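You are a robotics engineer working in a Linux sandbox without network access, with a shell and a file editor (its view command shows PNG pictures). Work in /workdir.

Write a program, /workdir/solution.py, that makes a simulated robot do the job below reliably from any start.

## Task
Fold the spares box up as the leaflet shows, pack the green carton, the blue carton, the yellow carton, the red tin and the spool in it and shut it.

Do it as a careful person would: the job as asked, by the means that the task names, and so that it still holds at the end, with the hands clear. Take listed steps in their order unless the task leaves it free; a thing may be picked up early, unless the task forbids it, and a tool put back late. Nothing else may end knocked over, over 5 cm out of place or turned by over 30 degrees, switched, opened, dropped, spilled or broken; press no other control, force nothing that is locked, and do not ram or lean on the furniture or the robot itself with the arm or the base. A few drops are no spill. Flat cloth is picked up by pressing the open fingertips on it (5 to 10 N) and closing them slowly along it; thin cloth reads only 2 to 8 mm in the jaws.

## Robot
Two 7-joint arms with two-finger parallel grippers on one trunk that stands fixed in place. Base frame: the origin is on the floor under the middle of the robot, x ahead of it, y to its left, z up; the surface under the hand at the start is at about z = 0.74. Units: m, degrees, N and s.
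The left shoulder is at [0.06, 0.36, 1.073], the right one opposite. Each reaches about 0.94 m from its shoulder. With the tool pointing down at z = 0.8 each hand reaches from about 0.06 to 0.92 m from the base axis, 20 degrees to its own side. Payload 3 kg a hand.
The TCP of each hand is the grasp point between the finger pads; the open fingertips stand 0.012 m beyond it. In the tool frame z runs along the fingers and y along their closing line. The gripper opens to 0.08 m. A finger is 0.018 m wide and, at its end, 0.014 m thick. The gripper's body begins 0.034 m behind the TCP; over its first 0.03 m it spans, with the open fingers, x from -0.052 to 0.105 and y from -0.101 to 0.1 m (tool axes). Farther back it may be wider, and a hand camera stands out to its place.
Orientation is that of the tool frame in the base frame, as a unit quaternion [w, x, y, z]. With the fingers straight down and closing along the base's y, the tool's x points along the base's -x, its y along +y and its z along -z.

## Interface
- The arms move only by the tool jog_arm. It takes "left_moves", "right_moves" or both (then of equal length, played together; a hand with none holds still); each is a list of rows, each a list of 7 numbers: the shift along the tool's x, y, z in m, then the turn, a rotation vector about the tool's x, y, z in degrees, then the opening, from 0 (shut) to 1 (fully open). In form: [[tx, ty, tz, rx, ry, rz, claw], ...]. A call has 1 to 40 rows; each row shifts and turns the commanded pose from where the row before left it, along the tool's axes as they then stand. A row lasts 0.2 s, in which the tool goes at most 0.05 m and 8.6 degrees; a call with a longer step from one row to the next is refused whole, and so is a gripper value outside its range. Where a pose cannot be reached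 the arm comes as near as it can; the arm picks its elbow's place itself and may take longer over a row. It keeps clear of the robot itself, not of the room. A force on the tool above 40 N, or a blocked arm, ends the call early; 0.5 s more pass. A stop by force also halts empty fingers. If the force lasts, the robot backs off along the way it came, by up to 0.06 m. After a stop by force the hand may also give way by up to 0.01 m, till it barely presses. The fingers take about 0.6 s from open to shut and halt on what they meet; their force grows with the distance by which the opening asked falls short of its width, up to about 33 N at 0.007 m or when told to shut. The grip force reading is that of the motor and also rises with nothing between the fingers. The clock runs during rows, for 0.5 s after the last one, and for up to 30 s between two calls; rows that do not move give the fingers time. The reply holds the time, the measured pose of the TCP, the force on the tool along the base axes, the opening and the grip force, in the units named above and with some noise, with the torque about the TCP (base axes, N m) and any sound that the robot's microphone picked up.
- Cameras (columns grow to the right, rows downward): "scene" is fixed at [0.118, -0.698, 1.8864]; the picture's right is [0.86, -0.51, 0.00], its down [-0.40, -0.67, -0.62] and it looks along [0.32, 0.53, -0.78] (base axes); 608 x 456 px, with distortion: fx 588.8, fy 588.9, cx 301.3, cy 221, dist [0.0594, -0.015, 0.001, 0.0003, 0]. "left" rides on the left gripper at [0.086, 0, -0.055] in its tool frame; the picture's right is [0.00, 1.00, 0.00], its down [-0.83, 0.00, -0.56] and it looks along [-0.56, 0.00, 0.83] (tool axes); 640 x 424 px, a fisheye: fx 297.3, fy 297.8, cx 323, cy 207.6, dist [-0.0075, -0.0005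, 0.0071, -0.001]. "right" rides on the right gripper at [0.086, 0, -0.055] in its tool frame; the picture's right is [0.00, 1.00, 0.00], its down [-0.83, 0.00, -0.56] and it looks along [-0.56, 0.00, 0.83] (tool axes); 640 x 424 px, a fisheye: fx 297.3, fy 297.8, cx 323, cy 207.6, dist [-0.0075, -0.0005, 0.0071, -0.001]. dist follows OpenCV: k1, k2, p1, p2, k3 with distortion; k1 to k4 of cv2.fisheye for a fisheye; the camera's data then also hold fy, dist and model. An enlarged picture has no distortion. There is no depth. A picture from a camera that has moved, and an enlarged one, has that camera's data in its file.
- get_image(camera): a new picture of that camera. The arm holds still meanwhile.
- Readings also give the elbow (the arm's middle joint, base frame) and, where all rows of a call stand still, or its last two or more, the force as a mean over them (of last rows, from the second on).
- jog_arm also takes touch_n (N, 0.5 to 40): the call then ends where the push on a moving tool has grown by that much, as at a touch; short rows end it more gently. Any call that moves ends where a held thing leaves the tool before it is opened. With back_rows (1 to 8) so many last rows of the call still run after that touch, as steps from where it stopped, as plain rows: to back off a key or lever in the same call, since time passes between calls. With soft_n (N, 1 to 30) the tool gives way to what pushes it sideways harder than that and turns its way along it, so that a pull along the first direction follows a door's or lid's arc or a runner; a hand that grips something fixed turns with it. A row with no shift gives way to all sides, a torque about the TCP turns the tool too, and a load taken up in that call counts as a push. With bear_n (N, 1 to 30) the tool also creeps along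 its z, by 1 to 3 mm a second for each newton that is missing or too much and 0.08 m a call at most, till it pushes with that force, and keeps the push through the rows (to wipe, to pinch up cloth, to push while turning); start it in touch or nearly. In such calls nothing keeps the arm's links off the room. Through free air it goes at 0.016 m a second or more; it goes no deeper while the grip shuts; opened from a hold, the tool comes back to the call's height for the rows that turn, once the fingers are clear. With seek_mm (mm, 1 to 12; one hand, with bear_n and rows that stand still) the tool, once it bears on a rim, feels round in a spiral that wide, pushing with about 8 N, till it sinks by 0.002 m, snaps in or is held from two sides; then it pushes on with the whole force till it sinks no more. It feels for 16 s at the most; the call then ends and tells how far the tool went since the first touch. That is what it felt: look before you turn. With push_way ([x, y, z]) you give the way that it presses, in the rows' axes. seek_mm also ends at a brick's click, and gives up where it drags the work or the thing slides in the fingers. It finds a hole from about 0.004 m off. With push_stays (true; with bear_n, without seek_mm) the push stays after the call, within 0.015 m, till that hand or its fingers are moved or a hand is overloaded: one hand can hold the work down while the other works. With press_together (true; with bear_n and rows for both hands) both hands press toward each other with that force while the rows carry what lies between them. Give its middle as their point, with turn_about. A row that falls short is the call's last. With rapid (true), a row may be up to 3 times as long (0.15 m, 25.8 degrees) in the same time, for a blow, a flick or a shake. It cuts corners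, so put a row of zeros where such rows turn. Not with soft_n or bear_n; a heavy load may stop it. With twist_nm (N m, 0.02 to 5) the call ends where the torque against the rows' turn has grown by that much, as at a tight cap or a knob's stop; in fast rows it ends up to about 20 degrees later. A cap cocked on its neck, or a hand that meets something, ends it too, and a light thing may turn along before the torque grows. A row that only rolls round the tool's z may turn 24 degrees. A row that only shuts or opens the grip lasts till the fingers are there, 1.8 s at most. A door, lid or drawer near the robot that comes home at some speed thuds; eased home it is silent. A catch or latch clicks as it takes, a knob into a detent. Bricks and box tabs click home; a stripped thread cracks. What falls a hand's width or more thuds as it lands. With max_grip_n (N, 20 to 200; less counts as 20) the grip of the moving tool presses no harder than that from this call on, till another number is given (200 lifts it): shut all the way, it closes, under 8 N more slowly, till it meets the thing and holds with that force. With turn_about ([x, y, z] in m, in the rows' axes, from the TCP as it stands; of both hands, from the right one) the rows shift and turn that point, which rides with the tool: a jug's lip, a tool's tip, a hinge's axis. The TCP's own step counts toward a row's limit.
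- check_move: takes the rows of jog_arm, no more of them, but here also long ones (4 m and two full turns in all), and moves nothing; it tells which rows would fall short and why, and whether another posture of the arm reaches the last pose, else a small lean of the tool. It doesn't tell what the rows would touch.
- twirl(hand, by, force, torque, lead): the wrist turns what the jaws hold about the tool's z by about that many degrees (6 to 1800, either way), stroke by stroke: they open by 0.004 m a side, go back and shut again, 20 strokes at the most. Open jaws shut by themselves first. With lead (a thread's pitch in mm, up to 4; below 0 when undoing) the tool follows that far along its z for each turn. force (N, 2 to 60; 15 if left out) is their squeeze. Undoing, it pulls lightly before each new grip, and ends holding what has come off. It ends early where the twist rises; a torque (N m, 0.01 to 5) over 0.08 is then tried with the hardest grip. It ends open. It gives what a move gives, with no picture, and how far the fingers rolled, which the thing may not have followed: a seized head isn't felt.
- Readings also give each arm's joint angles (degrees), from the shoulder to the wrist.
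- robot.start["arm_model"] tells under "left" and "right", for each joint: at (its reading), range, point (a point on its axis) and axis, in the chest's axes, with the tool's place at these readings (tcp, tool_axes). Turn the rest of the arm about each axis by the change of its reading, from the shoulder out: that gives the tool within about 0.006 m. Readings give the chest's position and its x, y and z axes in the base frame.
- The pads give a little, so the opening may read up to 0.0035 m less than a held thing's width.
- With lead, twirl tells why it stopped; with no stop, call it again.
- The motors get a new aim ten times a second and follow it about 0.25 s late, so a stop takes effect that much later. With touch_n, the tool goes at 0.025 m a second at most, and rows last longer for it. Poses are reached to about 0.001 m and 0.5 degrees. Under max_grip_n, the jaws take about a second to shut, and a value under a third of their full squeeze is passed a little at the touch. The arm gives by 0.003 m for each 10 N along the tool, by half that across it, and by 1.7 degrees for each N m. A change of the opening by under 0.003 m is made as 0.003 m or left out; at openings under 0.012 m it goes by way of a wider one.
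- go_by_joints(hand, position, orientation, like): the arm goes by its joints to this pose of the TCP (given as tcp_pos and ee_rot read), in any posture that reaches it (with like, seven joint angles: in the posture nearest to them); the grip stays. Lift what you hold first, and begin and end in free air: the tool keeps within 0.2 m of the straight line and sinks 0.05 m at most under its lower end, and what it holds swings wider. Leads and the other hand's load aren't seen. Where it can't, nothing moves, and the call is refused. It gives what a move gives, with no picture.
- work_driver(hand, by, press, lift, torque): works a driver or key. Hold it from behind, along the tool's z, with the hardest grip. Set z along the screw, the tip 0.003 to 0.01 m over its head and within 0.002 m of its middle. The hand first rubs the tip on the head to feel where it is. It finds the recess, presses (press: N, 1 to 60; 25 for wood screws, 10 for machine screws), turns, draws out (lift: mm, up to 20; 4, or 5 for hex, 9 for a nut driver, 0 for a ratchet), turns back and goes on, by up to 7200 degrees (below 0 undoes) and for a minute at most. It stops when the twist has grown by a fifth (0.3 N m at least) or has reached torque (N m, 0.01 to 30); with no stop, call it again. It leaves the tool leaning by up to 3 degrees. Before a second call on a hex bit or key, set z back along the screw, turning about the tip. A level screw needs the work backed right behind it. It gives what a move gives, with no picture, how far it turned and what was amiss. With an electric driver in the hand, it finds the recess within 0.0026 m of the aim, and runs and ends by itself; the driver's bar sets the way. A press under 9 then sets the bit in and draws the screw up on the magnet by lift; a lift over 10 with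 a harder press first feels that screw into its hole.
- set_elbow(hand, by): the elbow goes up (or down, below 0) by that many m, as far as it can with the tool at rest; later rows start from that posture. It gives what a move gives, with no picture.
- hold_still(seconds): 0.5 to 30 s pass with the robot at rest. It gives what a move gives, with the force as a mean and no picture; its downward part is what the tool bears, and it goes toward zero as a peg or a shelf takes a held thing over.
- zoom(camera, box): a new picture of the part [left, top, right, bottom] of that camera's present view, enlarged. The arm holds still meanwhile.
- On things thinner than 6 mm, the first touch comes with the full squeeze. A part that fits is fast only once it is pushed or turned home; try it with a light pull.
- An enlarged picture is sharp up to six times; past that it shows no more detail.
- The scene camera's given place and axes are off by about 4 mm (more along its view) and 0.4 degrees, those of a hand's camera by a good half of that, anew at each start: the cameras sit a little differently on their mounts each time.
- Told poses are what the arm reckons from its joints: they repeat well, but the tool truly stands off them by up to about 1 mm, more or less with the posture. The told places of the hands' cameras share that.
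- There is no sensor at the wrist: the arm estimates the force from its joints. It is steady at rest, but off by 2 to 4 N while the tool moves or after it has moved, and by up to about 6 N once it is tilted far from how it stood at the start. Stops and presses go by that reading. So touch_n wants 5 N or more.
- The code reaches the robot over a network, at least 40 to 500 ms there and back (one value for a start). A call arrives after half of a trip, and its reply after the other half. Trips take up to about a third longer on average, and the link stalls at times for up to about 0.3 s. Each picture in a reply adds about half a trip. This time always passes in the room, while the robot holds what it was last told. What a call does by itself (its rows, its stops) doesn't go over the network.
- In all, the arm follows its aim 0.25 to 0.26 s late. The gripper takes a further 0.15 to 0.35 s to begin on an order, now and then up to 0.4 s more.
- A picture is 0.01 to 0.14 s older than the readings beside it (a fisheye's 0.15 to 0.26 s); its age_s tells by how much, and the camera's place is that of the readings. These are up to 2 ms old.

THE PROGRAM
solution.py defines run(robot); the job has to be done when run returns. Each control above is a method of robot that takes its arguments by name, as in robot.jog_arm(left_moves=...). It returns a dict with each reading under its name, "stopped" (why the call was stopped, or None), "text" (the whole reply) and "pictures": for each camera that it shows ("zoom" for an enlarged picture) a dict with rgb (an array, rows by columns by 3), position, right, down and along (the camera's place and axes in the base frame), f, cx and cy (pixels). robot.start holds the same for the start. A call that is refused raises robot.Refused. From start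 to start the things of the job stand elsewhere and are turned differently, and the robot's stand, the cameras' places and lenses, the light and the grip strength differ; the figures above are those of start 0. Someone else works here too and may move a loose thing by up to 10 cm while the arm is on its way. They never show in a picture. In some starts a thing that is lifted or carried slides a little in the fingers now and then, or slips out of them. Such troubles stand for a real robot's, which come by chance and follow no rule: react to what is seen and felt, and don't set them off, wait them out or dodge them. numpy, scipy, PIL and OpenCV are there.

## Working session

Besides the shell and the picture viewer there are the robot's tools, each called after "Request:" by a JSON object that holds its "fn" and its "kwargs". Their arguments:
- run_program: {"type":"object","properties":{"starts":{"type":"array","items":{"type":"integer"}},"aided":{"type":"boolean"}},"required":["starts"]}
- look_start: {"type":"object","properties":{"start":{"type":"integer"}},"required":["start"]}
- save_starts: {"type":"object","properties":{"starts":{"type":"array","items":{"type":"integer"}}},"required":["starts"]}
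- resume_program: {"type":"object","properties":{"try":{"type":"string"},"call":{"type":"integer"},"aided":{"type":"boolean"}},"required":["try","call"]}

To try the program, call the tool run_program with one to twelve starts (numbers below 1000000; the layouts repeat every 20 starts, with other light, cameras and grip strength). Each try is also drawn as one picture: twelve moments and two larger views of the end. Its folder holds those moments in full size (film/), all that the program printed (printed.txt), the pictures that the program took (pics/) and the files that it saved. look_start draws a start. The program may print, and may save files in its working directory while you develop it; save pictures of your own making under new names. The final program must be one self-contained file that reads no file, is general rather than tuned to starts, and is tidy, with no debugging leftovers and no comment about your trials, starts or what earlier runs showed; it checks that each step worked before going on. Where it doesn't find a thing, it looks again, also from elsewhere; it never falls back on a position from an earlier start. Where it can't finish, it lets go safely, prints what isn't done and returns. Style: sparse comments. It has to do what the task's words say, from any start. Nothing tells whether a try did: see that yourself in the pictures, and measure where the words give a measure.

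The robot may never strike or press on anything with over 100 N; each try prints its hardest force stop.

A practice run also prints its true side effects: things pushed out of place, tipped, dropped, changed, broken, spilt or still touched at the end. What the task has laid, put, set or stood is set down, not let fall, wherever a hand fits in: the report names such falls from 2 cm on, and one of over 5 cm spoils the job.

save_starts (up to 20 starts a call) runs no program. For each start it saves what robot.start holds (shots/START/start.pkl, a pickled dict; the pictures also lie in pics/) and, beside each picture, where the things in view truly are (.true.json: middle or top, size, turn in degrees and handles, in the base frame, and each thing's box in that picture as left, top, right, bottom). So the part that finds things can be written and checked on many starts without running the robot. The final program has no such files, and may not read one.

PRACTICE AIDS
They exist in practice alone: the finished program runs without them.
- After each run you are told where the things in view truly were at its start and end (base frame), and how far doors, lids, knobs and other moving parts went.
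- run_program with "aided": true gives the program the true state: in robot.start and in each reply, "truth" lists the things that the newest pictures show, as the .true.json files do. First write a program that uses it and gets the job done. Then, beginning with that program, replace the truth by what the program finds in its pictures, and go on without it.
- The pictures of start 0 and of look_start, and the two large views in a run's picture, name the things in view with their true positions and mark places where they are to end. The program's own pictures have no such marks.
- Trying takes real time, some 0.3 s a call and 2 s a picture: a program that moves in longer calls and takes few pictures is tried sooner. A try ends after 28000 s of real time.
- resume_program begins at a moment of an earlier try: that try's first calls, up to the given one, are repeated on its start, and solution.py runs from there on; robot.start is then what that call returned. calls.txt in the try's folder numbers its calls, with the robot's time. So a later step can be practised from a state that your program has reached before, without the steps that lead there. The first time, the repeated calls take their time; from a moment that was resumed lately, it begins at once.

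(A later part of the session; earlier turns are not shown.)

Request:
{"fn": "run_program", "kwargs": {"starts": [49,48,50,51,52], "aided": true}}

```text
start 49: the program ran to its end; ended at 456 s after 231 calls; force stops 0; side effects: sp sleeves was dropped, not set down; green carton was let fall 5 cm into its place; blue carton was let fall 5 cm into its place; yellow carton was let fall 5 cm into its place; red tin was let fall 5 cm into its place; spool was let fall 5 cm into its place; picture: runs/084_start49/film.png
truly, at the start (base frame, m): spares box middle [0.661, 0.051, 0.741], turned 179.0 degrees; green carton middle [0.774, 0.349, 0.757], turned -175.0 degrees; spares box inside top [0.661, 0.049, 0.743], turned 179.0 degrees; blue carton middle [0.767, 0.429, 0.757], turned -175.0 degrees; yellow carton middle [0.761, 0.504, 0.756], turned -175.0 degrees; red tin middle [0.688, -0.319, 0.755], turned -89.0 degrees; spool middle [0.588, -0.321, 0.756], turned -89.0 degrees; spares box right lid wing middle [0.555, -0.127, 0.741], turned to 0.0 degrees (shut 90.0, open 0.0); spares box lid flap middle [0.657, -0.207, 0.741], turned to 0.0 degrees (shut 90.0, open 0.0); spares box lid middle [0.658, -0.126, 0.741], turned to -0.0 degrees (shut 90.0, open 0.0); black spares tray middle [0.638, -0.32, 0.747], turned -89.0 degrees; spares box right back ear middle [0.547, -0.038, 0.741], turned to 0.0 degrees (shut 90.0, open 0.0); spares box back wall middle [0.66, -0.04, 0.741], turned to -0.0 degrees (shut 90.0, open 0.0); spares box right front ear middle [0.55, 0.145, 0.741], turned to -0.0 degrees (shut 90.0, open 0.0); spares box left lid wing middle [0.761, -0.13, 0.741], turned to 0.0 degrees (shut 90.0, open 0.0); spares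 box inner wall middle [0.663, 0.191, 0.741], turned to -0.0 degrees (shut 90.0, open 0.0)
truly, at the end (base frame, m): spares box middle [0.661, 0.05, 0.741], turned 179.0 degrees; green carton middle [0.595, -0.135, 0.756], turned -2.0 degrees; spares box inside top [0.661, 0.049, 0.743], turned 179.0 degrees; blue carton middle [0.772, 0.431, 0.757], turned -176.0 degrees; yellow carton middle [0.651, 0.041, 0.755], turned 124.0 degrees; red tin middle [0.587, -0.034, 0.754], turned -155.0 degrees; spool middle [0.659, -0.08, 0.755], turned -160.0 degrees; black spares tray middle [0.638, -0.32, 0.747], turned -89.0 degrees; spares box right front ear middle [0.549, 0.145, 0.742], turned to 0.0 degrees (shut 90.0, open 0.0); spares box lid flap middle [0.656, -0.207, 0.742], turned to 0.2 degrees (shut 90.0, open 0.0); spares box right lid wing middle [0.555, -0.127, 0.741], turned to -0.0 degrees (shut 90.0, open 0.0); spares box inner wall middle [0.663, 0.191, 0.742], turned to 0.0 degrees (shut 90.0, open 0.0); grey spares tray middle [0.768, 0.424, 0.747], turned -175.0 degrees; spares box wall top middle [0.663, 0.166, 0.742], turned to 0.0 degrees (shut 90.0, open 0.0)
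truly, parts that move: spares box right lid wing turns from 90 (shut) to 0 (open) degrees: 0 at the start, 0 to 0.5 on the way, -0 at the end; spares box lid flap turns from 90 (shut) to 0 (open) degrees: 0 at the start, 0 to 0.2 on the way, 0.2 at the end; spares box lid turns from 90 (shut) to 0 (open) degrees: -0 at the start, -0 to 0.1 on the way, 0 at the end; spares box right back ear turns from 90 (shut) to 0 (open) degrees: 0 at the start, 0 to 0.3 on the way, 0.3 at the end; spares box back wall turns from 90 (shut) to 0 (open) degrees: -0 at the start, -0.1 to -0 on the way, -0 at the end; spares box right front ear turns from 90 (shut) to 0 (open) degrees: -0 at the start, -0 to -0 on the way, 0 at the end; spares box left lid wing turns from 90 (shut) to 0 (open) degrees: 0 at the start, 0 to 0.7 on the way, 0.5 at the end; spares box inner wall turns from 90 (shut) to 0 (open) degrees: -0 at the start, -0 to -0 on the way, 0 at the end
blue carton stopped in row 5 (left hand): the held thing left the tool; the commanded pose is now the measured one
  at call 18
DONE 231

start 48: the program ran to its end; ended at 521 s after 271 calls; force stops 0; side effects: green carton was let fall 2 cm into its place; blue carton was let fall 4 cm into its place; yellow carton was let fall 5 cm into its place; red tin was let fall 3 cm into its place; picture: runs/084_start48/film.png
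truly, at the start (base frame, m): spares box middle [0.547, 0.023, 0.741], turned -160.0 degrees; green carton middle [0.585, 0.343, 0.757], turned -111.0 degrees; spares box inside top [0.547, 0.021, 0.743], turned -160.0 degrees; blue carton middle [0.51, 0.372, 0.757], turned -111.0 degrees; yellow carton middle [0.44, 0.4, 0.756], turned -111.0 degrees; red tin middle [0.521, -0.39, 0.755], turned 104.0 degrees; spool middle [0.618, -0.365, 0.756], turned 104.0 degrees; grey spares tray middle [0.515, 0.371, 0.747], turned -111.0 degrees; spares box inner wall middle [0.5, 0.155, 0.741], turned to -0.0 degrees (shut 90.0, open 0.0); spares box lid middle [0.606, -0.143, 0.741], turned to -0.0 degrees (shut 90.0, open 0.0); spares box right lid wing middle [0.51, -0.18, 0.741], turned to 0.0 degrees (shut 90.0, open 0.0); spares box wall top middle [0.508, 0.132, 0.741], turned to -0.0 degrees (shut 90.0, open 0.0); spares box back wall middle [0.577, -0.063, 0.741], turned to -0.0 degrees (shut 90.0, open 0.0); spares box lid flap middle [0.633, -0.22, 0.741], turned to 0.0 degrees (shut 90.0, open 0.0); spares box right back ear middle [0.471, -0.1, 0.741], turned to 0.0 degrees (shut 90.0, open 0.0); spares box front wall middle [0.516, 0.108, 0.741], turned to -0.0 degrees (shut 90.0, open 0.0)
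truly, at the end (base frame, m): spares box middle [0.548, 0.023, 0.742], turned -160.0 degrees; green carton middle [0.675, 0.123, 0.777], turned -123.0 degrees; spares box inside top [0.548, 0.021, 0.743], turned -160.0 degrees; blue carton middle [0.526, -0.042, 0.756], turned -54.0 degrees; yellow carton middle [0.553, 0.203, 0.758], turned -31.0 degrees; red tin middle [0.541, -0.23, 0.754], turned -148.0 degrees; spool middle [0.444, -0.238, 0.752], turned 52.0 degrees; grey spares tray middle [0.515, 0.371, 0.747], turned -111.0 degrees; black spares tray middle [0.569, -0.377, 0.747], turned 104.0 degrees; spares box right lid wing middle [0.51, -0.18, 0.742], turned to 0.1 degrees (shut 90.0, open 0.0); spares box inner wall middle [0.501, 0.155, 0.742], turned to -0.5 degrees (shut 90.0, open 0.0); spares box lid flap middle [0.634, -0.22, 0.742], turned to 0.5 degrees (shut 90.0, open 0.0); spares box wall top middle [0.509, 0.132, 0.742], turned to -0.3 degrees (shut 90.0, open 0.0); spares box right back ear middle [0.471, -0.1, 0.742], turned to 0.3 degrees (shut 90.0, open 0.0); spares box front wall middle [0.517, 0.108, 0.742], turned to 0.4 degrees (shut 90.0, open 0.0); spares box lid middle [0.607, -0.143, 0.741], turned to -0.0 degrees (shut 90.0, open 0.0)
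truly, parts that move: spares box inner wall turns from 90 (shut) to 0 (open) degrees: -0 at the start, -0.6 to 0.1 on the way, -0.5 at the end; spares box lid turns from 90 (shut) to 0 (open) degrees: -0 at the start, -0.1 to 0.1 on the way, -0 at the end; spares box right lid wing turns from 90 (shut) to 0 (open) degrees: 0 at the start, 0 to 0.1 on the way, 0.1 at the end; spares box wall top turns from 90 (shut) to 0 (open) degrees: -0 at the start, -0.6 to 0.1 on the way, -0.3 at the end; spares box back wall turns from 90 (shut) to 0 (open) degrees: -0 at the start, -0 to 0.3 on the way, 0 at the end; spares box lid flap turns from 90 (shut) to 0 (open) degrees: 0 at the start, 0 to 1.2 on the way, 0.5 at the end; spares box right back ear turns from 90 (shut) to 0 (open) degrees: 0 at the start, 0 to 0.3 on the way, 0.3 at the end; spares box front wall turns from 90 (shut) to 0 (open) degrees: -0 at the start, -0 to 0.4 on the way, 0.4 at the end
DONE 271

start 50: the program ran to its end; ended at 520 s after 269 calls; force stops 0; side effects: blue carton was let fall 3 cm into its place; yellow carton was let fall 5 cm into its place; red tin was let fall 4 cm into its place; picture: runs/084_start50/film.png
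truly, at the start (base frame, m): spares box middle [0.493, 0.06, 0.741], turned -176.0 degrees; green carton middle [0.513, 0.329, 0.757], turned 101.0 degrees; spares box inside top [0.493, 0.059, 0.743], turned -176.0 degrees; blue carton middle [0.592, 0.344, 0.757], turned 101.0 degrees; yellow carton middle [0.665, 0.359, 0.756], turned 101.0 degrees; red tin middle [0.542, -0.342, 0.755], turned -91.0 degrees; spool middle [0.442, -0.341, 0.756], turned -91.0 degrees; spares box inner wall middle [0.482, 0.2, 0.741], turned to -0.0 degrees (shut 90.0, open 0.0); grey spares tray middle [0.587, 0.343, 0.747], turned 101.0 degrees; spares box wall top middle [0.484, 0.176, 0.741], turned to -0.0 degrees (shut 90.0, open 0.0); spares box left lid wing middle [0.609, -0.111, 0.741], turned to 0.0 degrees (shut 90.0, open 0.0); spares box front wall middle [0.486, 0.151, 0.741], turned to -0.0 degrees (shut 90.0, open 0.0); spares box lid middle [0.506, -0.116, 0.741], turned to -0.0 degrees (shut 90.0, open 0.0); spares box left front ear middle [0.598, 0.161, 0.741], turned to -0.0 degrees (shut 90.0, open 0.0); spares box lid flap middle [0.512, -0.196, 0.741], turned to 0.0 degrees (shut 90.0, open 0.0); spares box left back ear middle [0.612, -0.021, 0.741], turned to 0.0 degrees (shut 90.0, open 0.0)
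truly, at the end (base frame, m): spares box middle [0.492, 0.061, 0.741], turned -176.0 degrees; green carton middle [0.501, 0.033, 0.78], turned 142.0 degrees; spares box inside top [0.492, 0.059, 0.743], turned -176.0 degrees; blue carton middle [0.46, -0.065, 0.756], turned 87.0 degrees; yellow carton middle [0.517, 0.135, 0.759], turned 110.0 degrees; red tin middle [0.645, 0.003, 0.753], turned -118.0 degrees; spool middle [0.658, 0.154, 0.752], turned 96.0 degrees; black spares tray middle [0.492, -0.341, 0.747], turned -91.0 degrees; grey spares tray middle [0.587, 0.343, 0.747], turned 101.0 degrees; spares box inner wall middle [0.481, 0.2, 0.742], turned to 0.0 degrees (shut 90.0, open 0.0); spares box lid flap middle [0.511, -0.196, 0.742], turned to 0.1 degrees (shut 90.0, open 0.0); spares box wall top middle [0.483, 0.176, 0.742], turned to 0.1 degrees (shut 90.0, open 0.0); spares box front wall middle [0.485, 0.151, 0.742], turned to 0.1 degrees (shut 90.0, open 0.0); spares box right front ear middle [0.372, 0.144, 0.742], turned to 0.1 degrees (shut 90.0, open 0.0); spares box right lid wing middle [0.403, -0.126, 0.742], turned to 0.1 degrees (shut 90.0, open 0.0); spares box left front ear middle [0.597, 0.162, 0.742], turned to 0.1 degrees (shut 90.0, open 0.0)
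truly, parts that move: spares box inner wall turns from 90 (shut) to 0 (open) degrees: -0 at the start, -0 to -0 on the way, 0 at the end; spares box wall top turns from 90 (shut) to 0 (open) degrees: -0 at the start, -0 to 0.1 on the way, 0.1 at the end; spares box left lid wing turns from 90 (shut) to 0 (open) degrees: 0 at the start, 0 to 0.1 on the way, 0.1 at the end; spares box front wall turns from 90 (shut) to 0 (open) degrees: -0 at the start, -0 to 0.1 on the way, 0.1 at the end; spares box lid turns from 90 (shut) to 0 (open) degrees: -0 at the start, -0.2 to 0.4 on the way, -0 at the end; spares box left front ear turns from 90 (shut) to 0 (open) degrees: -0 at the start, -0 to 0.1 on the way, 0.1 at the end; spares box lid flap turns from 90 (shut) to 0 (open) degrees: 0 at the start, 0 to 0.1 on the way, 0.1 at the end; spares box left back ear turns from 90 (shut) to 0 (open) degrees: 0 at the start, 0 to 0.1 on the way, 0.1 at the end
DONE 269

start 51: the program ran to its end; ended at 495 s after 271 calls; force stops 0; side effects: green carton was let fall 4 cm into its place; blue carton was let fall 4 cm into its place; yellow carton was let fall 4 cm into its place; red tin was let fall 4 cm into its place; spool was let fall 3 cm into its place; picture: runs/084_start51/film.png
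truly, at the start (base frame, m): spares box middle [0.587, 0.018, 0.741], turned -175.0 degrees; green carton middle [0.71, 0.314, 0.757], turned -164.0 degrees; spares box inside top [0.587, 0.017, 0.743], turned -175.0 degrees; blue carton middle [0.688, 0.391, 0.757], turned -164.0 degrees; yellow carton middle [0.667, 0.463, 0.756], turned -164.0 degrees; red tin middle [0.663, -0.366, 0.755], turned 84.0 degrees; spool middle [0.762, -0.376, 0.756], turned 84.0 degrees; spares box lid flap middle [0.609, -0.238, 0.741], turned to 0.0 degrees (shut 90.0, open 0.0); spares box lid middle [0.602, -0.157, 0.741], turned to -0.0 degrees (shut 90.0, open 0.0); spares box left lid wing middle [0.705, -0.151, 0.741], turned to 0.0 degrees (shut 90.0, open 0.0); black spares tray middle [0.712, -0.371, 0.747], turned 84.0 degrees; spares box right lid wing middle [0.499, -0.169, 0.741], turned to 0.0 degrees (shut 90.0, open 0.0); spares box back wall middle [0.595, -0.072, 0.741], turned to -0.0 degrees (shut 90.0, open 0.0); spares box left back ear middle [0.707, -0.062, 0.741], turned to 0.0 degrees (shut 90.0, open 0.0); spares box inner wall middle [0.575, 0.158, 0.741], turned to -0.0 degrees (shut 90.0, open 0.0); spares box right front ear middle [0.467, 0.101, 0.741], turned to -0.0 degrees (shut 90.0, open 0.0)
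truly, at the end (base frame, m): spares box middle [0.588, 0.016, 0.742], turned -175.0 degrees; green carton middle [0.615, 0.229, 0.753], turned -133.0 degrees; spares box inside top [0.588, 0.014, 0.743], turned -175.0 degrees; blue carton middle [0.613, -0.057, 0.761], turned 104.0 degrees; yellow carton middle [0.58, -0.151, 0.759], turned -89.0 degrees; red tin middle [0.533, 0.205, 0.762], turned 101.0 degrees; spool middle [0.761, -0.168, 0.752], turned -177.0 degrees; spares box lid flap middle [0.608, -0.241, 0.742], turned to 0.5 degrees (shut 90.0, open 0.0); spares box right lid wing middle [0.499, -0.171, 0.741], turned to -0.0 degrees (shut 90.0, open 0.0); grey spares tray middle [0.689, 0.386, 0.747], turned -164.0 degrees; black spares tray middle [0.712, -0.371, 0.747], turned 84.0 degrees; spares box inner wall middle [0.576, 0.155, 0.742], turned to -0.1 degrees (shut 90.0, open 0.0); spares box lid middle [0.602, -0.16, 0.741], turned to 0.0 degrees (shut 90.0, open 0.0); spares box right front ear middle [0.467, 0.099, 0.742], turned to 0.0 degrees (shut 90.0, open 0.0); spares box wall top middle [0.578, 0.131, 0.742], turned to -0.3 degrees (shut 90.0, open 0.0); spares box right back ear middle [0.482, -0.083, 0.742], turned to 0.2 degrees (shut 90.0, open 0.0)
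truly, parts that move: spares box lid flap turns from 90 (shut) to 0 (open) degrees: 0 at the start, 0 to 0.5 on the way, 0.5 at the end; spares box lid turns from 90 (shut) to 0 (open) degrees: -0 at the start, -0 to 0.1 on the way, 0 at the end; spares box left lid wing turns from 90 (shut) to 0 (open) degrees: 0 at the start, 0 to 0.1 on the way, 0.1 at the end; spares box right lid wing turns from 90 (shut) to 0 (open) degrees: 0 at the start, 0 to 0.1 on the way, -0 at the end; spares box back wall turns from 90 (shut) to 0 (open) degrees: -0 at the start, -0.1 to 0.2 on the way, 0.1 at the end; spares box left back ear turns from 90 (shut) to 0 (open) degrees: 0 at the start, 0 to 0.3 on the way, 0.1 at the end; spares box inner wall turns from 90 (shut) to 0 (open) degrees: -0 at the start, -0.4 to 0.3 on the way, -0.1 at the end; spares box right front ear turns from 90 (shut) to 0 (open) degrees: -0 at the start, -0 to -0 on the way, 0 at the end
red tin a pose was out of reach
  at call 161
DONE 271

start 52: the program ran to its end; ended at 509 s after 269 calls; force stops 0; side effects: green carton was let fall 2 cm into its place; blue carton was let fall 3 cm into its place; yellow carton was let fall 2 cm into its place; red tin was let fall 4 cm into its place; spool was let fall 5 cm into its place; picture: runs/084_start52/film.png
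truly, at the start (base frame, m): spares box middle [0.567, 0.047, 0.741], turned 158.0 degrees; green carton middle [0.601, 0.489, 0.757], turned 21.0 degrees; spares box inside top [0.567, 0.046, 0.743], turned 158.0 degrees; blue carton middle [0.63, 0.415, 0.757], turned 21.0 degrees; yellow carton middle [0.656, 0.344, 0.756], turned 21.0 degrees; red tin middle [0.444, -0.305, 0.755], turned -6.0 degrees; spool middle [0.435, -0.405, 0.756], turned -6.0 degrees; spares box left lid wing middle [0.596, -0.157, 0.741], turned to 0.0 degrees (shut 90.0, open 0.0); spares box left back ear middle [0.639, -0.078, 0.741], turned to 0.0 degrees (shut 90.0, open 0.0); spares box lid middle [0.502, -0.117, 0.741], turned to -0.0 degrees (shut 90.0, open 0.0); spares box lid flap middle [0.472, -0.192, 0.741], turned to 0.0 degrees (shut 90.0, open 0.0); spares box back wall middle [0.533, -0.037, 0.741], turned to -0.0 degrees (shut 90.0, open 0.0); spares box left side middle [0.672, 0.005, 0.741], turned to 0.0 degrees (shut 90.0, open 0.0); spares box leaflet middle [0.862, -0.061, 0.873], turned -103.0 degrees; black spares tray middle [0.44, -0.355, 0.747], turned -6.0 degrees; spares box right lid wing middle [0.405, -0.081, 0.741], turned to 0.0 degrees (shut 90.0, open 0.0)
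truly, at the end (base frame, m): spares box middle [0.566, 0.048, 0.742], turned 158.0 degrees; green carton middle [0.585, -0.13, 0.78], turned -65.0 degrees; spares box inside top [0.565, 0.046, 0.743], turned 158.0 degrees; blue carton middle [0.627, -0.176, 0.76], turned -57.0 degrees; yellow carton middle [0.658, 0.15, 0.759], turned -67.0 degrees; red tin middle [0.469, -0.072, 0.765], turned 37.0 degrees; spool middle [0.528, 0.066, 0.764], turned -98.0 degrees; black spares tray middle [0.44, -0.355, 0.747], turned -6.0 degrees; grey spares tray middle [0.628, 0.419, 0.747], turned 21.0 degrees; spares box lid flap middle [0.47, -0.191, 0.742], turned to 0.1 degrees (shut 90.0, open 0.0); spares box right front ear middle [0.496, 0.176, 0.742], turned to 0.4 degrees (shut 90.0, open 0.0); spares box inner wall middle [0.618, 0.178, 0.742], turned to 0.0 degrees (shut 90.0, open 0.0); spares box lid middle [0.5, -0.116, 0.741], turned to 0.4 degrees (shut 90.0, open 0.0); spares box left lid wing middle [0.595, -0.157, 0.741], turned to 0.0 degrees (shut 90.0, open 0.0); spares box wall top middle [0.609, 0.155, 0.741], turned to 0.0 degrees (shut 90.0, open 0.0); spares box right side middle [0.461, 0.09, 0.742], turned to 0.1 degrees (shut 90.0, open 0.0)
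truly, parts that move: spares box left lid wing turns from 90 (shut) to 0 (open) degrees: 0 at the start, -0.6 to 0 on the way, 0 at the end; spares box left back ear turns from 90 (shut) to 0 (open) degrees: 0 at the start, -0.1 to 0.3 on the way, 0.3 at the end; spares box lid turns from 90 (shut) to 0 (open) degrees: -0 at the start, -0.3 to 0.5 on the way, 0.4 at the end; spares box lid flap turns from 90 (shut) to 0 (open) degrees: 0 at the start, 0 to 0.1 on the way, 0.1 at the end; spares box back wall turns from 90 (shut) to 0 (open) degrees: -0 at the start, -0.7 to 0.2 on the way, -0.5 at the end; spares box left side turns from 90 (shut) to 0 (open) degrees: 0 at the start, -0.1 to 0.6 on the way, 0 at the end; spares box right lid wing turns from 90 (shut) to 0 (open) degrees: 0 at the start, 0 to 0 on the way, 0 at the end; spares box right front ear turns from 90 (shut) to 0 (open) degrees: -0 at the start, -0 to 0.4 on the way, 0.4 at the end
DONE 269
```

```bash
cd /workdir && ls && wc -l src/*.py && cat src/f_things.py && cat build.sh
```

```text
build.sh
kin.py
lib0.py
lib1.py
lib2.py
old
pics
runs
shots
solution.py
src
start0
tmp
  257 src/a_base.py
  108 src/b_model.py
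   49 src/c_view.py
  224 src/d_fit.py
   40 src/e_room.py
   89 src/f_things.py
   77 src/g_plan.py
  104 src/h_eyes.py
  341 src/j_folder.py
  183 src/k_packer.py
  105 src/m_job.py
   13 src/n_main.py
   20 src/t_survey.py
   20 src/t_zone.py
  175 src/z_dev.py
 1805 total


WHITE = (0., -0.26, 0.)
# In packing order: name, size, colour counted from the table's, and place across the box.
THINGS = (('blue carton', (48, 36, 26), (-0.25, -0.95, -0.05), 38),
          ('yellow carton', (40, 32, 24), (0.05, 0.65, 0.26), -42),
          ('red tin', (44, 44, 22), (-0.6, 0.62, -0.56), 39),
          ('spool', (42, 42, 24), WHITE, -42),
          ('green carton', (75, 28, 26), (-0.3, -0.4, 0.26), -4))


def likeness(tones, colour):
    """How much each cell shows this colour, paler or deeper."""
    chroma, wanted = tones[..., 1:] - np.float32(WHITE[1:]), np.float32(colour[1:]) - np.float32(WHITE[1:])
    if colour != WHITE:
        chroma *= np.clip(np.linalg.norm(wanted) / (np.linalg.norm(chroma, axis=-1, keepdims=True) + 1e-6), 0.6, 1.5)
    off = (chroma - wanted) / np.float32((0.2 if colour == WHITE else 0.33, 0.14))
    return np.exp(np.minimum(tones[..., 0] - colour[0], 0.2) - dot(off, off))


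def stencil(size, yaw, cell, label):
    """A soft mask that weighs a thing's top against its surroundings, or a label against its border."""
    half = int((np.hypot(*size[:2]) / 2 + 9) / cell)
    points = np.moveaxis(np.mgrid[-half:half + 1, -half:half + 1], 0, -1) * cell
    x, y = abs(points @ unit(yaw)), abs(points @ unit(yaw + 90))
    top = np.hypot(x, y) - size[0] / 2 if size[0] == size[1] else np.maximum(x - size[0] / 2, y - size[1] / 2)
    borders = (np.maximum(x - 0.43 * size[0], y - 0.32 * size[1]), top) if label else (top, top - 7)
    inner, outer = (np.clip(0.5 - d / cell, 0, 1) for d in borders)
    return (inner / inner.sum() - (outer - inner) / (outer - inner).sum()).astype(np.float32)


def square(centre, half, cell):
    return np.moveaxis(np.mgrid[-half:half + cell:cell, -half:half + cell:cell], 0, -1) + centre[:2]


class Thing:
    """One of the things to pack, with its place and its size as it lies."""

    def __init__(self, name, size, colour, across):
        self.name, self.upright, self.size, self.colour, self.across = name, size, size, colour, across
        self.round, self.long = size[0] == size[1], size[0] > 60
        self.place, self.home = vec(0, 0, 0), None
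        self.tumbled = self.astray = False

    def lies(self):
        a, b, c = self.upright
        return [(a, b, c), (a, c, b), (b, c, a)][:3 - self.round if self.tumbled else 1]

    def outline(self):
        half = vec(*self.size[:2]) / 2
        ring = unit(np.arange(0, 360, 15))
        ring = ring * half if half[0] == half[1] else np.clip(1.42 * ring, -1, 1) * half
        return Frame(self.place, 1).world(lifted(ring, self.size[2] + 4))

    def scan(self, view, size, grid, yaws, others):
        """The best (score, x, y, yaw) for a top of this size on a grid of points."""
        cell, label = grid[1, 0, 0] - grid[0, 0, 0], not (self.round or self.tumbled)
        pixels = view.project(lifted(grid, min(size[2], 32 if self.round else 80) + 3.5))
        tones = fetch(view.tones, pixels) - view.table
        seen = view.sees(pixels) & (np.linalg.norm(grid - view.eye[:2], axis=-1) < 1.7 * view.eye[2])
        seen = ndimage.minimum_filter(seen, int(0.8 * size[1] / cell))
        colour, white = likeness(tones, self.colour), likeness(tones, WHITE)
        for other in others:
            colour *= np.linalg.norm(grid - other.place[:2], axis=-1) > 22 * (self.colour == WHITE)
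        if self.tumbled:  # labels and the spool's waist are filled in
            colour = cv2.morphologyEx(colour, cv2.MORPH_CLOSE, cv2.getStructuringElement(cv2.MORPH_ELLIPSE, [int(14 / cell) * 2 + 1] * 2))
        best = (0, 0, 0, 0)
        for yaw in yaws[:1] if size[0] == size[1] else yaws:
            mask = stencil(size, yaw, cell, label)
            score = cv2.filter2D(colour, -1, mask)
            if label:
                score = 1.4 * np.sqrt(np.maximum(-score, 0) * np.maximum(cv2.filter2D(white, -1, mask), 0))
            at = np.unravel_index(np.argmax(score * seen), seen.shape)
            best = max(best, (score[at] * seen[at], *grid[at], yaw))
        return best

    def spot(self, views, grid, others, least=0.3):
        """Takes the place and the lie that the views show best; tells whether they show it at all."""
        found = []
        for view in views:
            for size in self.lies():
                score, *place = self.scan(view, size, grid, np.arange(0, 180, 12), others)
                if score > 0:
                    close = square(place, size[0] / 2 + 24, 0.6)
                    found.append((self.scan(view, size, close, place[2] + np.arange(-9, 9.1, 1.5), others), size))
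        (self.score, *place), size = max(found, default=((0,), None))
        if self.score > least:
            self.place, self.size = vec(*place), size
        return self.score > least
#!/bin/bash
# ./build.sh dev 'RESUME' 'main body'   |   ./build.sh
cd /workdir
if [ "$1" = dev ]; then
  cat src/[a-m]_*.py src/z_dev.py > solution.py
  printf '\nRESUME = %s\nTRIES = %s\ndef main(job):\n    %s\n' "${2:-None}" "${TRIES:-2}" "${3:-job.work()}" >> solution.py
else cat src/[a-n]_*.py > solution.py; fi
python3 -c "import solution"
```

```bash
cd /workdir && cat src/k_packer.py && cat src/m_job.py src/n_main.py
```

```text
CARRY_Z, OVER_WALLS = 43., 78.


def hand_room(poses, points, length=9, depth=12):
    """For the parts of an upright hand with its load: how far each point lies beside them, and how far under them."""
    offset, half = points - poses[:, None, :3], poses[:, 5:] / 2
    x, y = (dot(offset[..., :2], unit(poses[:, 3:4] + turn)) for turn in (0, 90))
    parts = ((0, length, half + 14, -depth), (0, 9, half + 25, 12), (0, 20, 103, 34), (30, 82, 30, 44), (0, 55, 55, 100))
    return (np.array([np.maximum(abs(x - middle) - along, abs(y) - across) for middle, along, across, _ in parts]),
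            np.array([bottom - offset[..., 2] for *_, bottom in parts]))


def raised(poses, points, margin, *load):
    """The poses, lifted as far as they must be to pass over the points."""
    beside, under = hand_room(poses, points, *load)
    return poses + np.outer(np.maximum(margin - under, 0).max((0, 2), where=beside < margin, initial=0), (0, 0, 1, 0, 0, 0))


class Packer(Folder):
    """The hand work on the things."""

    def porter(self, thing):
        return HANDS[int(thing.home[1] < self.box.origin[1])]

    def slot(self, thing):
        """Cartons and round things make two rows, with the long carton between them."""
        row = self.box.mirror * (-1 if thing.round else 1)
        return vec(thing.across, 2.5 + row * (2 if thing.long else 52.5 - thing.upright[1] / 2), 0)

    def is_packed(self, thing):
        """Until the long carton is in, the others have to leave its lane free."""
        x, y, _ = self.box.local(vec(*thing.place[:2], 0)) - self.slot(thing)
        if thing.astray or thing.size[2] > 38:
            return False
        if thing.long or self.is_packed(self.things[-1]):
            return np.hypot(x, y) < 14
        return abs(x) < 4 and abs(y) < 6 and (thing.round or abs(wrap(thing.place[2] - self.box.place[2], 180)) < 8)

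    def obstacles(self, thing):
        points = np.vstack([self.box.world(box_edges(self.folds)), *(other.outline() for other in self.others(thing))])
        return points[points[:, 2] > 8]

    def lid_top(self):
        return box_edges(self.folds)[:, 2].max()

    def awkward(self, hand, poses):
        """How far each upright pose is from being in easy reach and clear of tall things."""
        hull = placed(HAND_HULL, poses[:, [0, 1, 3]], 1)
        room = self.room.read(self.room.tall, hull[..., :2]) + 0.3 * (poses[:, 2:3] - hull[..., 2])
        margins = room.min(1) - 12, slack(hand, poses[:, :3], vec(0, 0, -1)) - 8, 145 - abs(wrist_turn(hand, poses))
        return np.maximum(np.negative(margins), 0).sum(0)

    def grasp(self, thing):
        """The grasp that leaves the hand most room, and the thing's width in it."""
        hand, (a, b, height) = self.porter(thing), thing.size
        turns = np.arange(0, 360, 15 if a == b else 90)
        widths = np.tile(np.where(turns % 180, a, b), 2)
        poses = np.array([(*thing.place[:2], max(23, height - 25), thing.place[2] + turn, 0, spare)
                          for spare in (26, 10) for turn in turns], float)
        poses[:, 5] = np.minimum(poses[:, 5] + widths, OPEN)
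        room = np.minimum(np.maximum(*hand_room(poses, self.obstacles(thing))).min((0, 2)), (poses[:, 5] - widths) / 2)
        easy = vec(*thing.place[:2], 0, self.box.heading(90 if hand == self.hand(LID) else -90))
        cost = self.awkward(hand, poses) + 0.02 * abs(wrist_turn(hand, poses) - wrist_turn(hand, easy))
        best = np.argmin(cost - np.minimum(room, room / 4 + 1.5) + 6 * (widths != (b if a > 60 else a)))
        return poses[best], widths[best]

    def hover(self, thing, height):
        """A pose from which the camera looks straight down on the thing."""
        hand, easy = self.porter(thing), self.grasp(thing)[0]
        poses = np.array([(*thing.place[:2] - 69 * unit(h), height, h, 0, OPEN) for h in range(0, 360, 15)])
        poses = raised(poses, self.obstacles(thing), 30)
        cost = self.awkward(hand, poses - 55 * np.pad(unit(poses[:, 3]), ((0, 0), (0, 4)))) + self.awkward(hand, poses)
        cost += 0.1 * (poses[:, 2] + abs(wrist_turn(hand, poses) - wrist_turn(hand, easy)))
        return poses[np.argmin(cost)] + (0, 0, 0, 0, -15, 0)

    def route(self, thing, start, goal, *load):
        """Poses that keep as low as they can, straight or along a side of the box."""
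        hand, points = self.porter(thing), self.obstacles(thing)
        ys = [np.clip(self.box.local(pose[:3])[1], -110, 290) for pose in (start, goal)]
        detours = [[self.box.pose((x, y, 0), heading) for y in ys] for x in (-210, -160, -125, 160) for heading in range(0, 360, 90)]
        routes = []
        for stops in [[]] + detours:
            stops = np.array([start, *stops, goal])
            turns = wrist_turn(hand, stops) - wrist_turn(hand, start)
            stops[:, 3] = start[3] + turns + wrap(stops[:, 3] - start[3] - turns)
            stops[:, 2], stops[:, 4:] = min(start[2], goal[2]), (0, goal[5])
            poses = np.vstack([np.linspace(a, b, int(np.linalg.norm((b - a) * (1, 1, 0, 3, 0, 0)) / 20) + 1, endpoint=False)
                               for a, b in zip(stops, stops[1:])] + [stops[-1]])
            poses = raised(poses, points, 11, *load)
            poses[:, 2] = ndimage.maximum_filter1d(poses[:, 2], 3)
            risk = 30 * self.awkward(hand, poses) + 12 * np.maximum(80 - self.room.support(poses), 0)
            routes.append((np.sum(risk + poses[:, 2] ** 2 / 90 + 30), poses))
        return min(routes, key=lambda route: route[0])[1]

    def find(self, thing):
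        """Looks down on a thing; where it is gone, looks round from higher up."""
        arms, hand = self.arms, self.porter(thing)
        for attempt in range(7):
            arms.park(other_hand(hand))
            arms.untwist(hand, 45)
            arms.fly({hand: self.hover(thing, 110)}, self.lid_top() + 35, wait=2)
            was = thing.place
            if thing.spot([self.snap(hand)], square(was, 130, 2), self.others(thing)):
                if np.linalg.norm(thing.place[:2] - was[:2]) < (12 if thing.tumbled else 40):
                    return
                continue
            thing.tumbled |= attempt > 1
            if attempt or not thing.spot(self.views_from({hand: self.hover(thing, 260)}), square(was, 240, 2), self.others(thing)):
                self.search_table(self.overview(540, 260, 340, 10) + self.overview(), [thing])
        raise Trouble(f'the {thing.name} was not found')

    def holds(self, hand):
        return self.arms.gap(hand) > 15 > self.arms.pose[hand][5]

    def pick(self, thing):
        """Grips the thing; tells its width and whether it sits in the fingers as it has to go into the box."""
        arms, hand = self.arms, self.porter(thing)
        pose, width = self.grasp(thing)
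        above = pose + (0, 0, 50, 0, 0, 0)
        arms.go(hand, *self.route(thing, arms.pose[hand], above), above)
        met = arms.go(hand, pose, touch_n=8)
        if met and not thing.astray:
            raise Trouble(f'the fingers met something beside the {thing.name}')
        arms.go(hand, arms.shifted(hand, 2 * met))
        arms.grip(hand, 0, wait=3)
        fits = abs(arms.gap(hand) + 1.5 - width) < 5
        if not (fits or thing.astray and self.holds(hand)):
            arms.grip(hand, pose[5])
            raise Trouble(f'the {thing.name} was missed')
        return arms.gap(hand) + 1.5, fits and not met and thing.size[2] < 38 and width == thing.size[thing.long]

    def carry(self, thing, goal, width, depth):
        arms, hand = self.arms, self.porter(thing)
        start = arms.shifted(hand, max(0, depth + 24 - arms.pose[hand][2]))
        poses = self.route(thing, start, vec(*goal[:5], width), np.hypot(*thing.size[:2]) / 2, depth) * (1, 1, 1, 1, 1, 0)
        arms.go(hand, vec(*start[:2], poses[0, 2], *start[3:]), step=15)
        arms.go(hand, *poses, vec(*goal[:2], max(goal[2], poses[-1, 2]), *goal[3:]), step=25)

    def set_down(self, thing, pose, width, highest=np.inf):
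        """Lowers the load till it stands, and lets go of it."""
        arms, hand = self.arms, self.porter(thing)
        arms.go(hand, pose, touch_n=6)
        if arms.position(hand)[2] > highest:
            raise Trouble(f'the {thing.name} met something on its way down')
        arms.grip(hand, min(OPEN, width + (4 if highest < np.inf else 16)))
        arms.go(hand, arms.shifted(hand, 50), step=15)
        thing.astray = False

    def put_back(self, thing, width, depth):
        """Takes the load to where it first lay; a thing that stands on end is tipped over there."""
        arms, hand, tall = self.arms, self.porter(thing), thing.size[2] > 38
        towards = bearing(thing.home[:2] - SHOULDER[hand][:2])
        heading = towards + (60 if hand == 'left' else -60) if tall else thing.home[2]
        self.carry(thing, vec(*thing.home[:2], depth + 30, heading, 0, 0), width, depth)
        arms.go(hand, arms.pose[hand] + (0, 0, 0, 0, -45 * tall, 0))
        self.set_down(thing, vec(*thing.home[:2], 20.5, *arms.pose[hand][3:]), width)

    def stow(self, thing):
        arms, hand = self.arms, self.porter(thing)
        heading = 90 if hand == self.hand(LID) else -90
        if not (thing.tumbled or self.is_inside(thing, 60)):
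            thing.home = self.grasp(thing)[0][[0, 1, 3]]
        width, ready = self.pick(thing)
        depth = min(arms.pose[hand][2], max(23, thing.size[2] - 25) + 8) - 3
        try:
            if not ready or thing.astray and self.is_inside(thing):
                return self.put_back(thing, width, depth)
            try:
                self.carry(thing, self.box.pose(self.slot(thing) + (0, 0, OVER_WALLS - 12), heading, 0, 0), width, depth)
                self.move_box(self.confirm(hand))
                self.set_down(thing, self.box.pose(self.slot(thing) + (0, 0, 8.5), heading, 0, 0), width, 37)
            except Trouble:
                arms.go(hand, arms.pose[hand], wait=3)
                if self.holds(hand):
                    self.put_back(thing, width, depth)
                raise
        except Slip:
            thing.tumbled = thing.astray = True
            raise
        finally:
            thing.place = vec(*arms.position(hand)[:2], arms.pose[hand][3] + 90 * (not thing.long))


LID_UP = (-90, 70, 240)


class Job(Packer):
    seated = False
    to_do = ('fold the walls', 'fold up the lid', 'pack the things', 'shut the lid')

    def step(self, what, stance, panel, done, act, tries=4):
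        """Looks, acts and looks again until the step is seen to be done."""
        for attempt in range(tries + 1):
            try:
                self.look(stance, panel if attempt else None)
                if done():
                    return
                if attempt < tries:
                    act()
            except Trouble as trouble:
                print(f'{what}: {trouble}')
                self.withdraw()
        raise Trouble(f'could not {what}')

    def withdraw(self):
        for hand in sorted(HANDS, key=lambda hand: hand == self.arms.pressing[0]):
            with suppress(Trouble):
                self.arms.release(hand, 25)
                self.arms.go(hand, self.arms.shifted(hand, 60) + (0, SHOULDER[hand][1] / 12, 0, 0, 0, 0))

    def make_room(self, *stages):
        for _ in range(3):
            goal = better_place(self.room, stages, self.box, self.folds)
            if goal is None:
                return
            try:
                self.slide(goal)
            except Trouble as trouble:
                print(f'slide the box: {trouble}')
                self.withdraw()
            self.look(LID_UP if self.folds['back'] > 10 else (-90,))

    def fold_walls(self):
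        folds = self.folds
        self.make_room('sides', 'ears', 'front')
        for name in ('near side', 'far side'):
            self.step(f'raise the {name}', (0,), name, lambda: folds[name] > 68, lambda: self.raise_side(name))
        self.make_room('ears', 'front')
        for name in EARS:
            self.step(f'turn in the {name}', (-90,), name, lambda: folds[name] > 72, lambda: self.turn_ear(name))
        self.make_room('front')
        self.step('raise the front wall', (-90,), 'front', lambda: folds['front'] > 22, self.raise_front)
        self.close_front()

    def close_front(self):
        folds = self.folds
        self.step('roll the front wall', (-90,), 'front',
                  lambda: folds['front'] > 80 and folds['top'] + folds['inner'] > 165, self.roll_front)
        self.step('seat the front wall', (-90,), 'front', lambda: self.seated, self.seat_front)
        folds.update(dict.fromkeys(WALLED, 89.5))
        self.loose = [name for name in self.loose if name not in WALLED]

    def fold_lid(self):
        folds = self.folds
        self.make_room('wings', 'lid')
        for name in ('far wing', 'near wing'):
            self.step(f'raise the {name}', (0, 160), name, lambda: folds[name] > 35, lambda: self.raise_wing(name))
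            self.step(f'crease the {name}', (0, 160), name, lambda: folds[name] > 77, lambda: self.crease_wing(name))
        self.make_room('lid')
        self.step('fold the flap', (-90, 120), 'flap', lambda: folds['flap'] > 40, self.raise_flap)
        self.step('raise the back wall', (-90, 90, 240), 'back', lambda: folds['back'] > 18, self.raise_lid)

    def next_to_pack(self):
        """The first thing that is not seen in its slot, with the hand above it; one that fell comes first."""
        self.look(LID_UP)
        for thing in sorted(self.things, key=lambda thing: not thing.astray):
            if self.is_packed(thing) and not thing.tumbled:
                if thing.spot(self.views, square(thing.place, 40, 2), self.others(thing)) and self.is_packed(thing):
                    continue
            self.find(thing)
            if not self.is_packed(thing):
                return thing

    def fill(self):
        for _ in range(30):
            try:
                thing = self.next_to_pack()
                if thing is None:
                    return
                self.stow(thing)
            except Trouble as trouble:
                print(f'pack: {trouble}')
                self.withdraw()
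        raise Trouble('could not pack ' + ', '.join(f'the {thing.name}' for thing in self.things if not self.is_packed(thing)))

    def shut(self):
        def attempt():
            self.make_room('lid')
            self.shut_lid()

        self.step('shut the lid', LID_UP, 'back', lambda: self.folds['back'] + self.folds['lid'] > 174, attempt)

    def work(self):
        for stage in (self.fold_walls, self.fold_lid, self.fill, self.shut):
            stage()
            self.to_do = self.to_do[1:]


def run(robot):
    job = Job(robot)
    try:
        job.survey()
        job.work()
    except Trouble as trouble:
        print(f'Not done: {trouble}. Still to do: {", ".join(job.to_do)}.')
        job.withdraw()
    for hand in HANDS:
        with suppress(Trouble):
            job.arms.park(hand)
```

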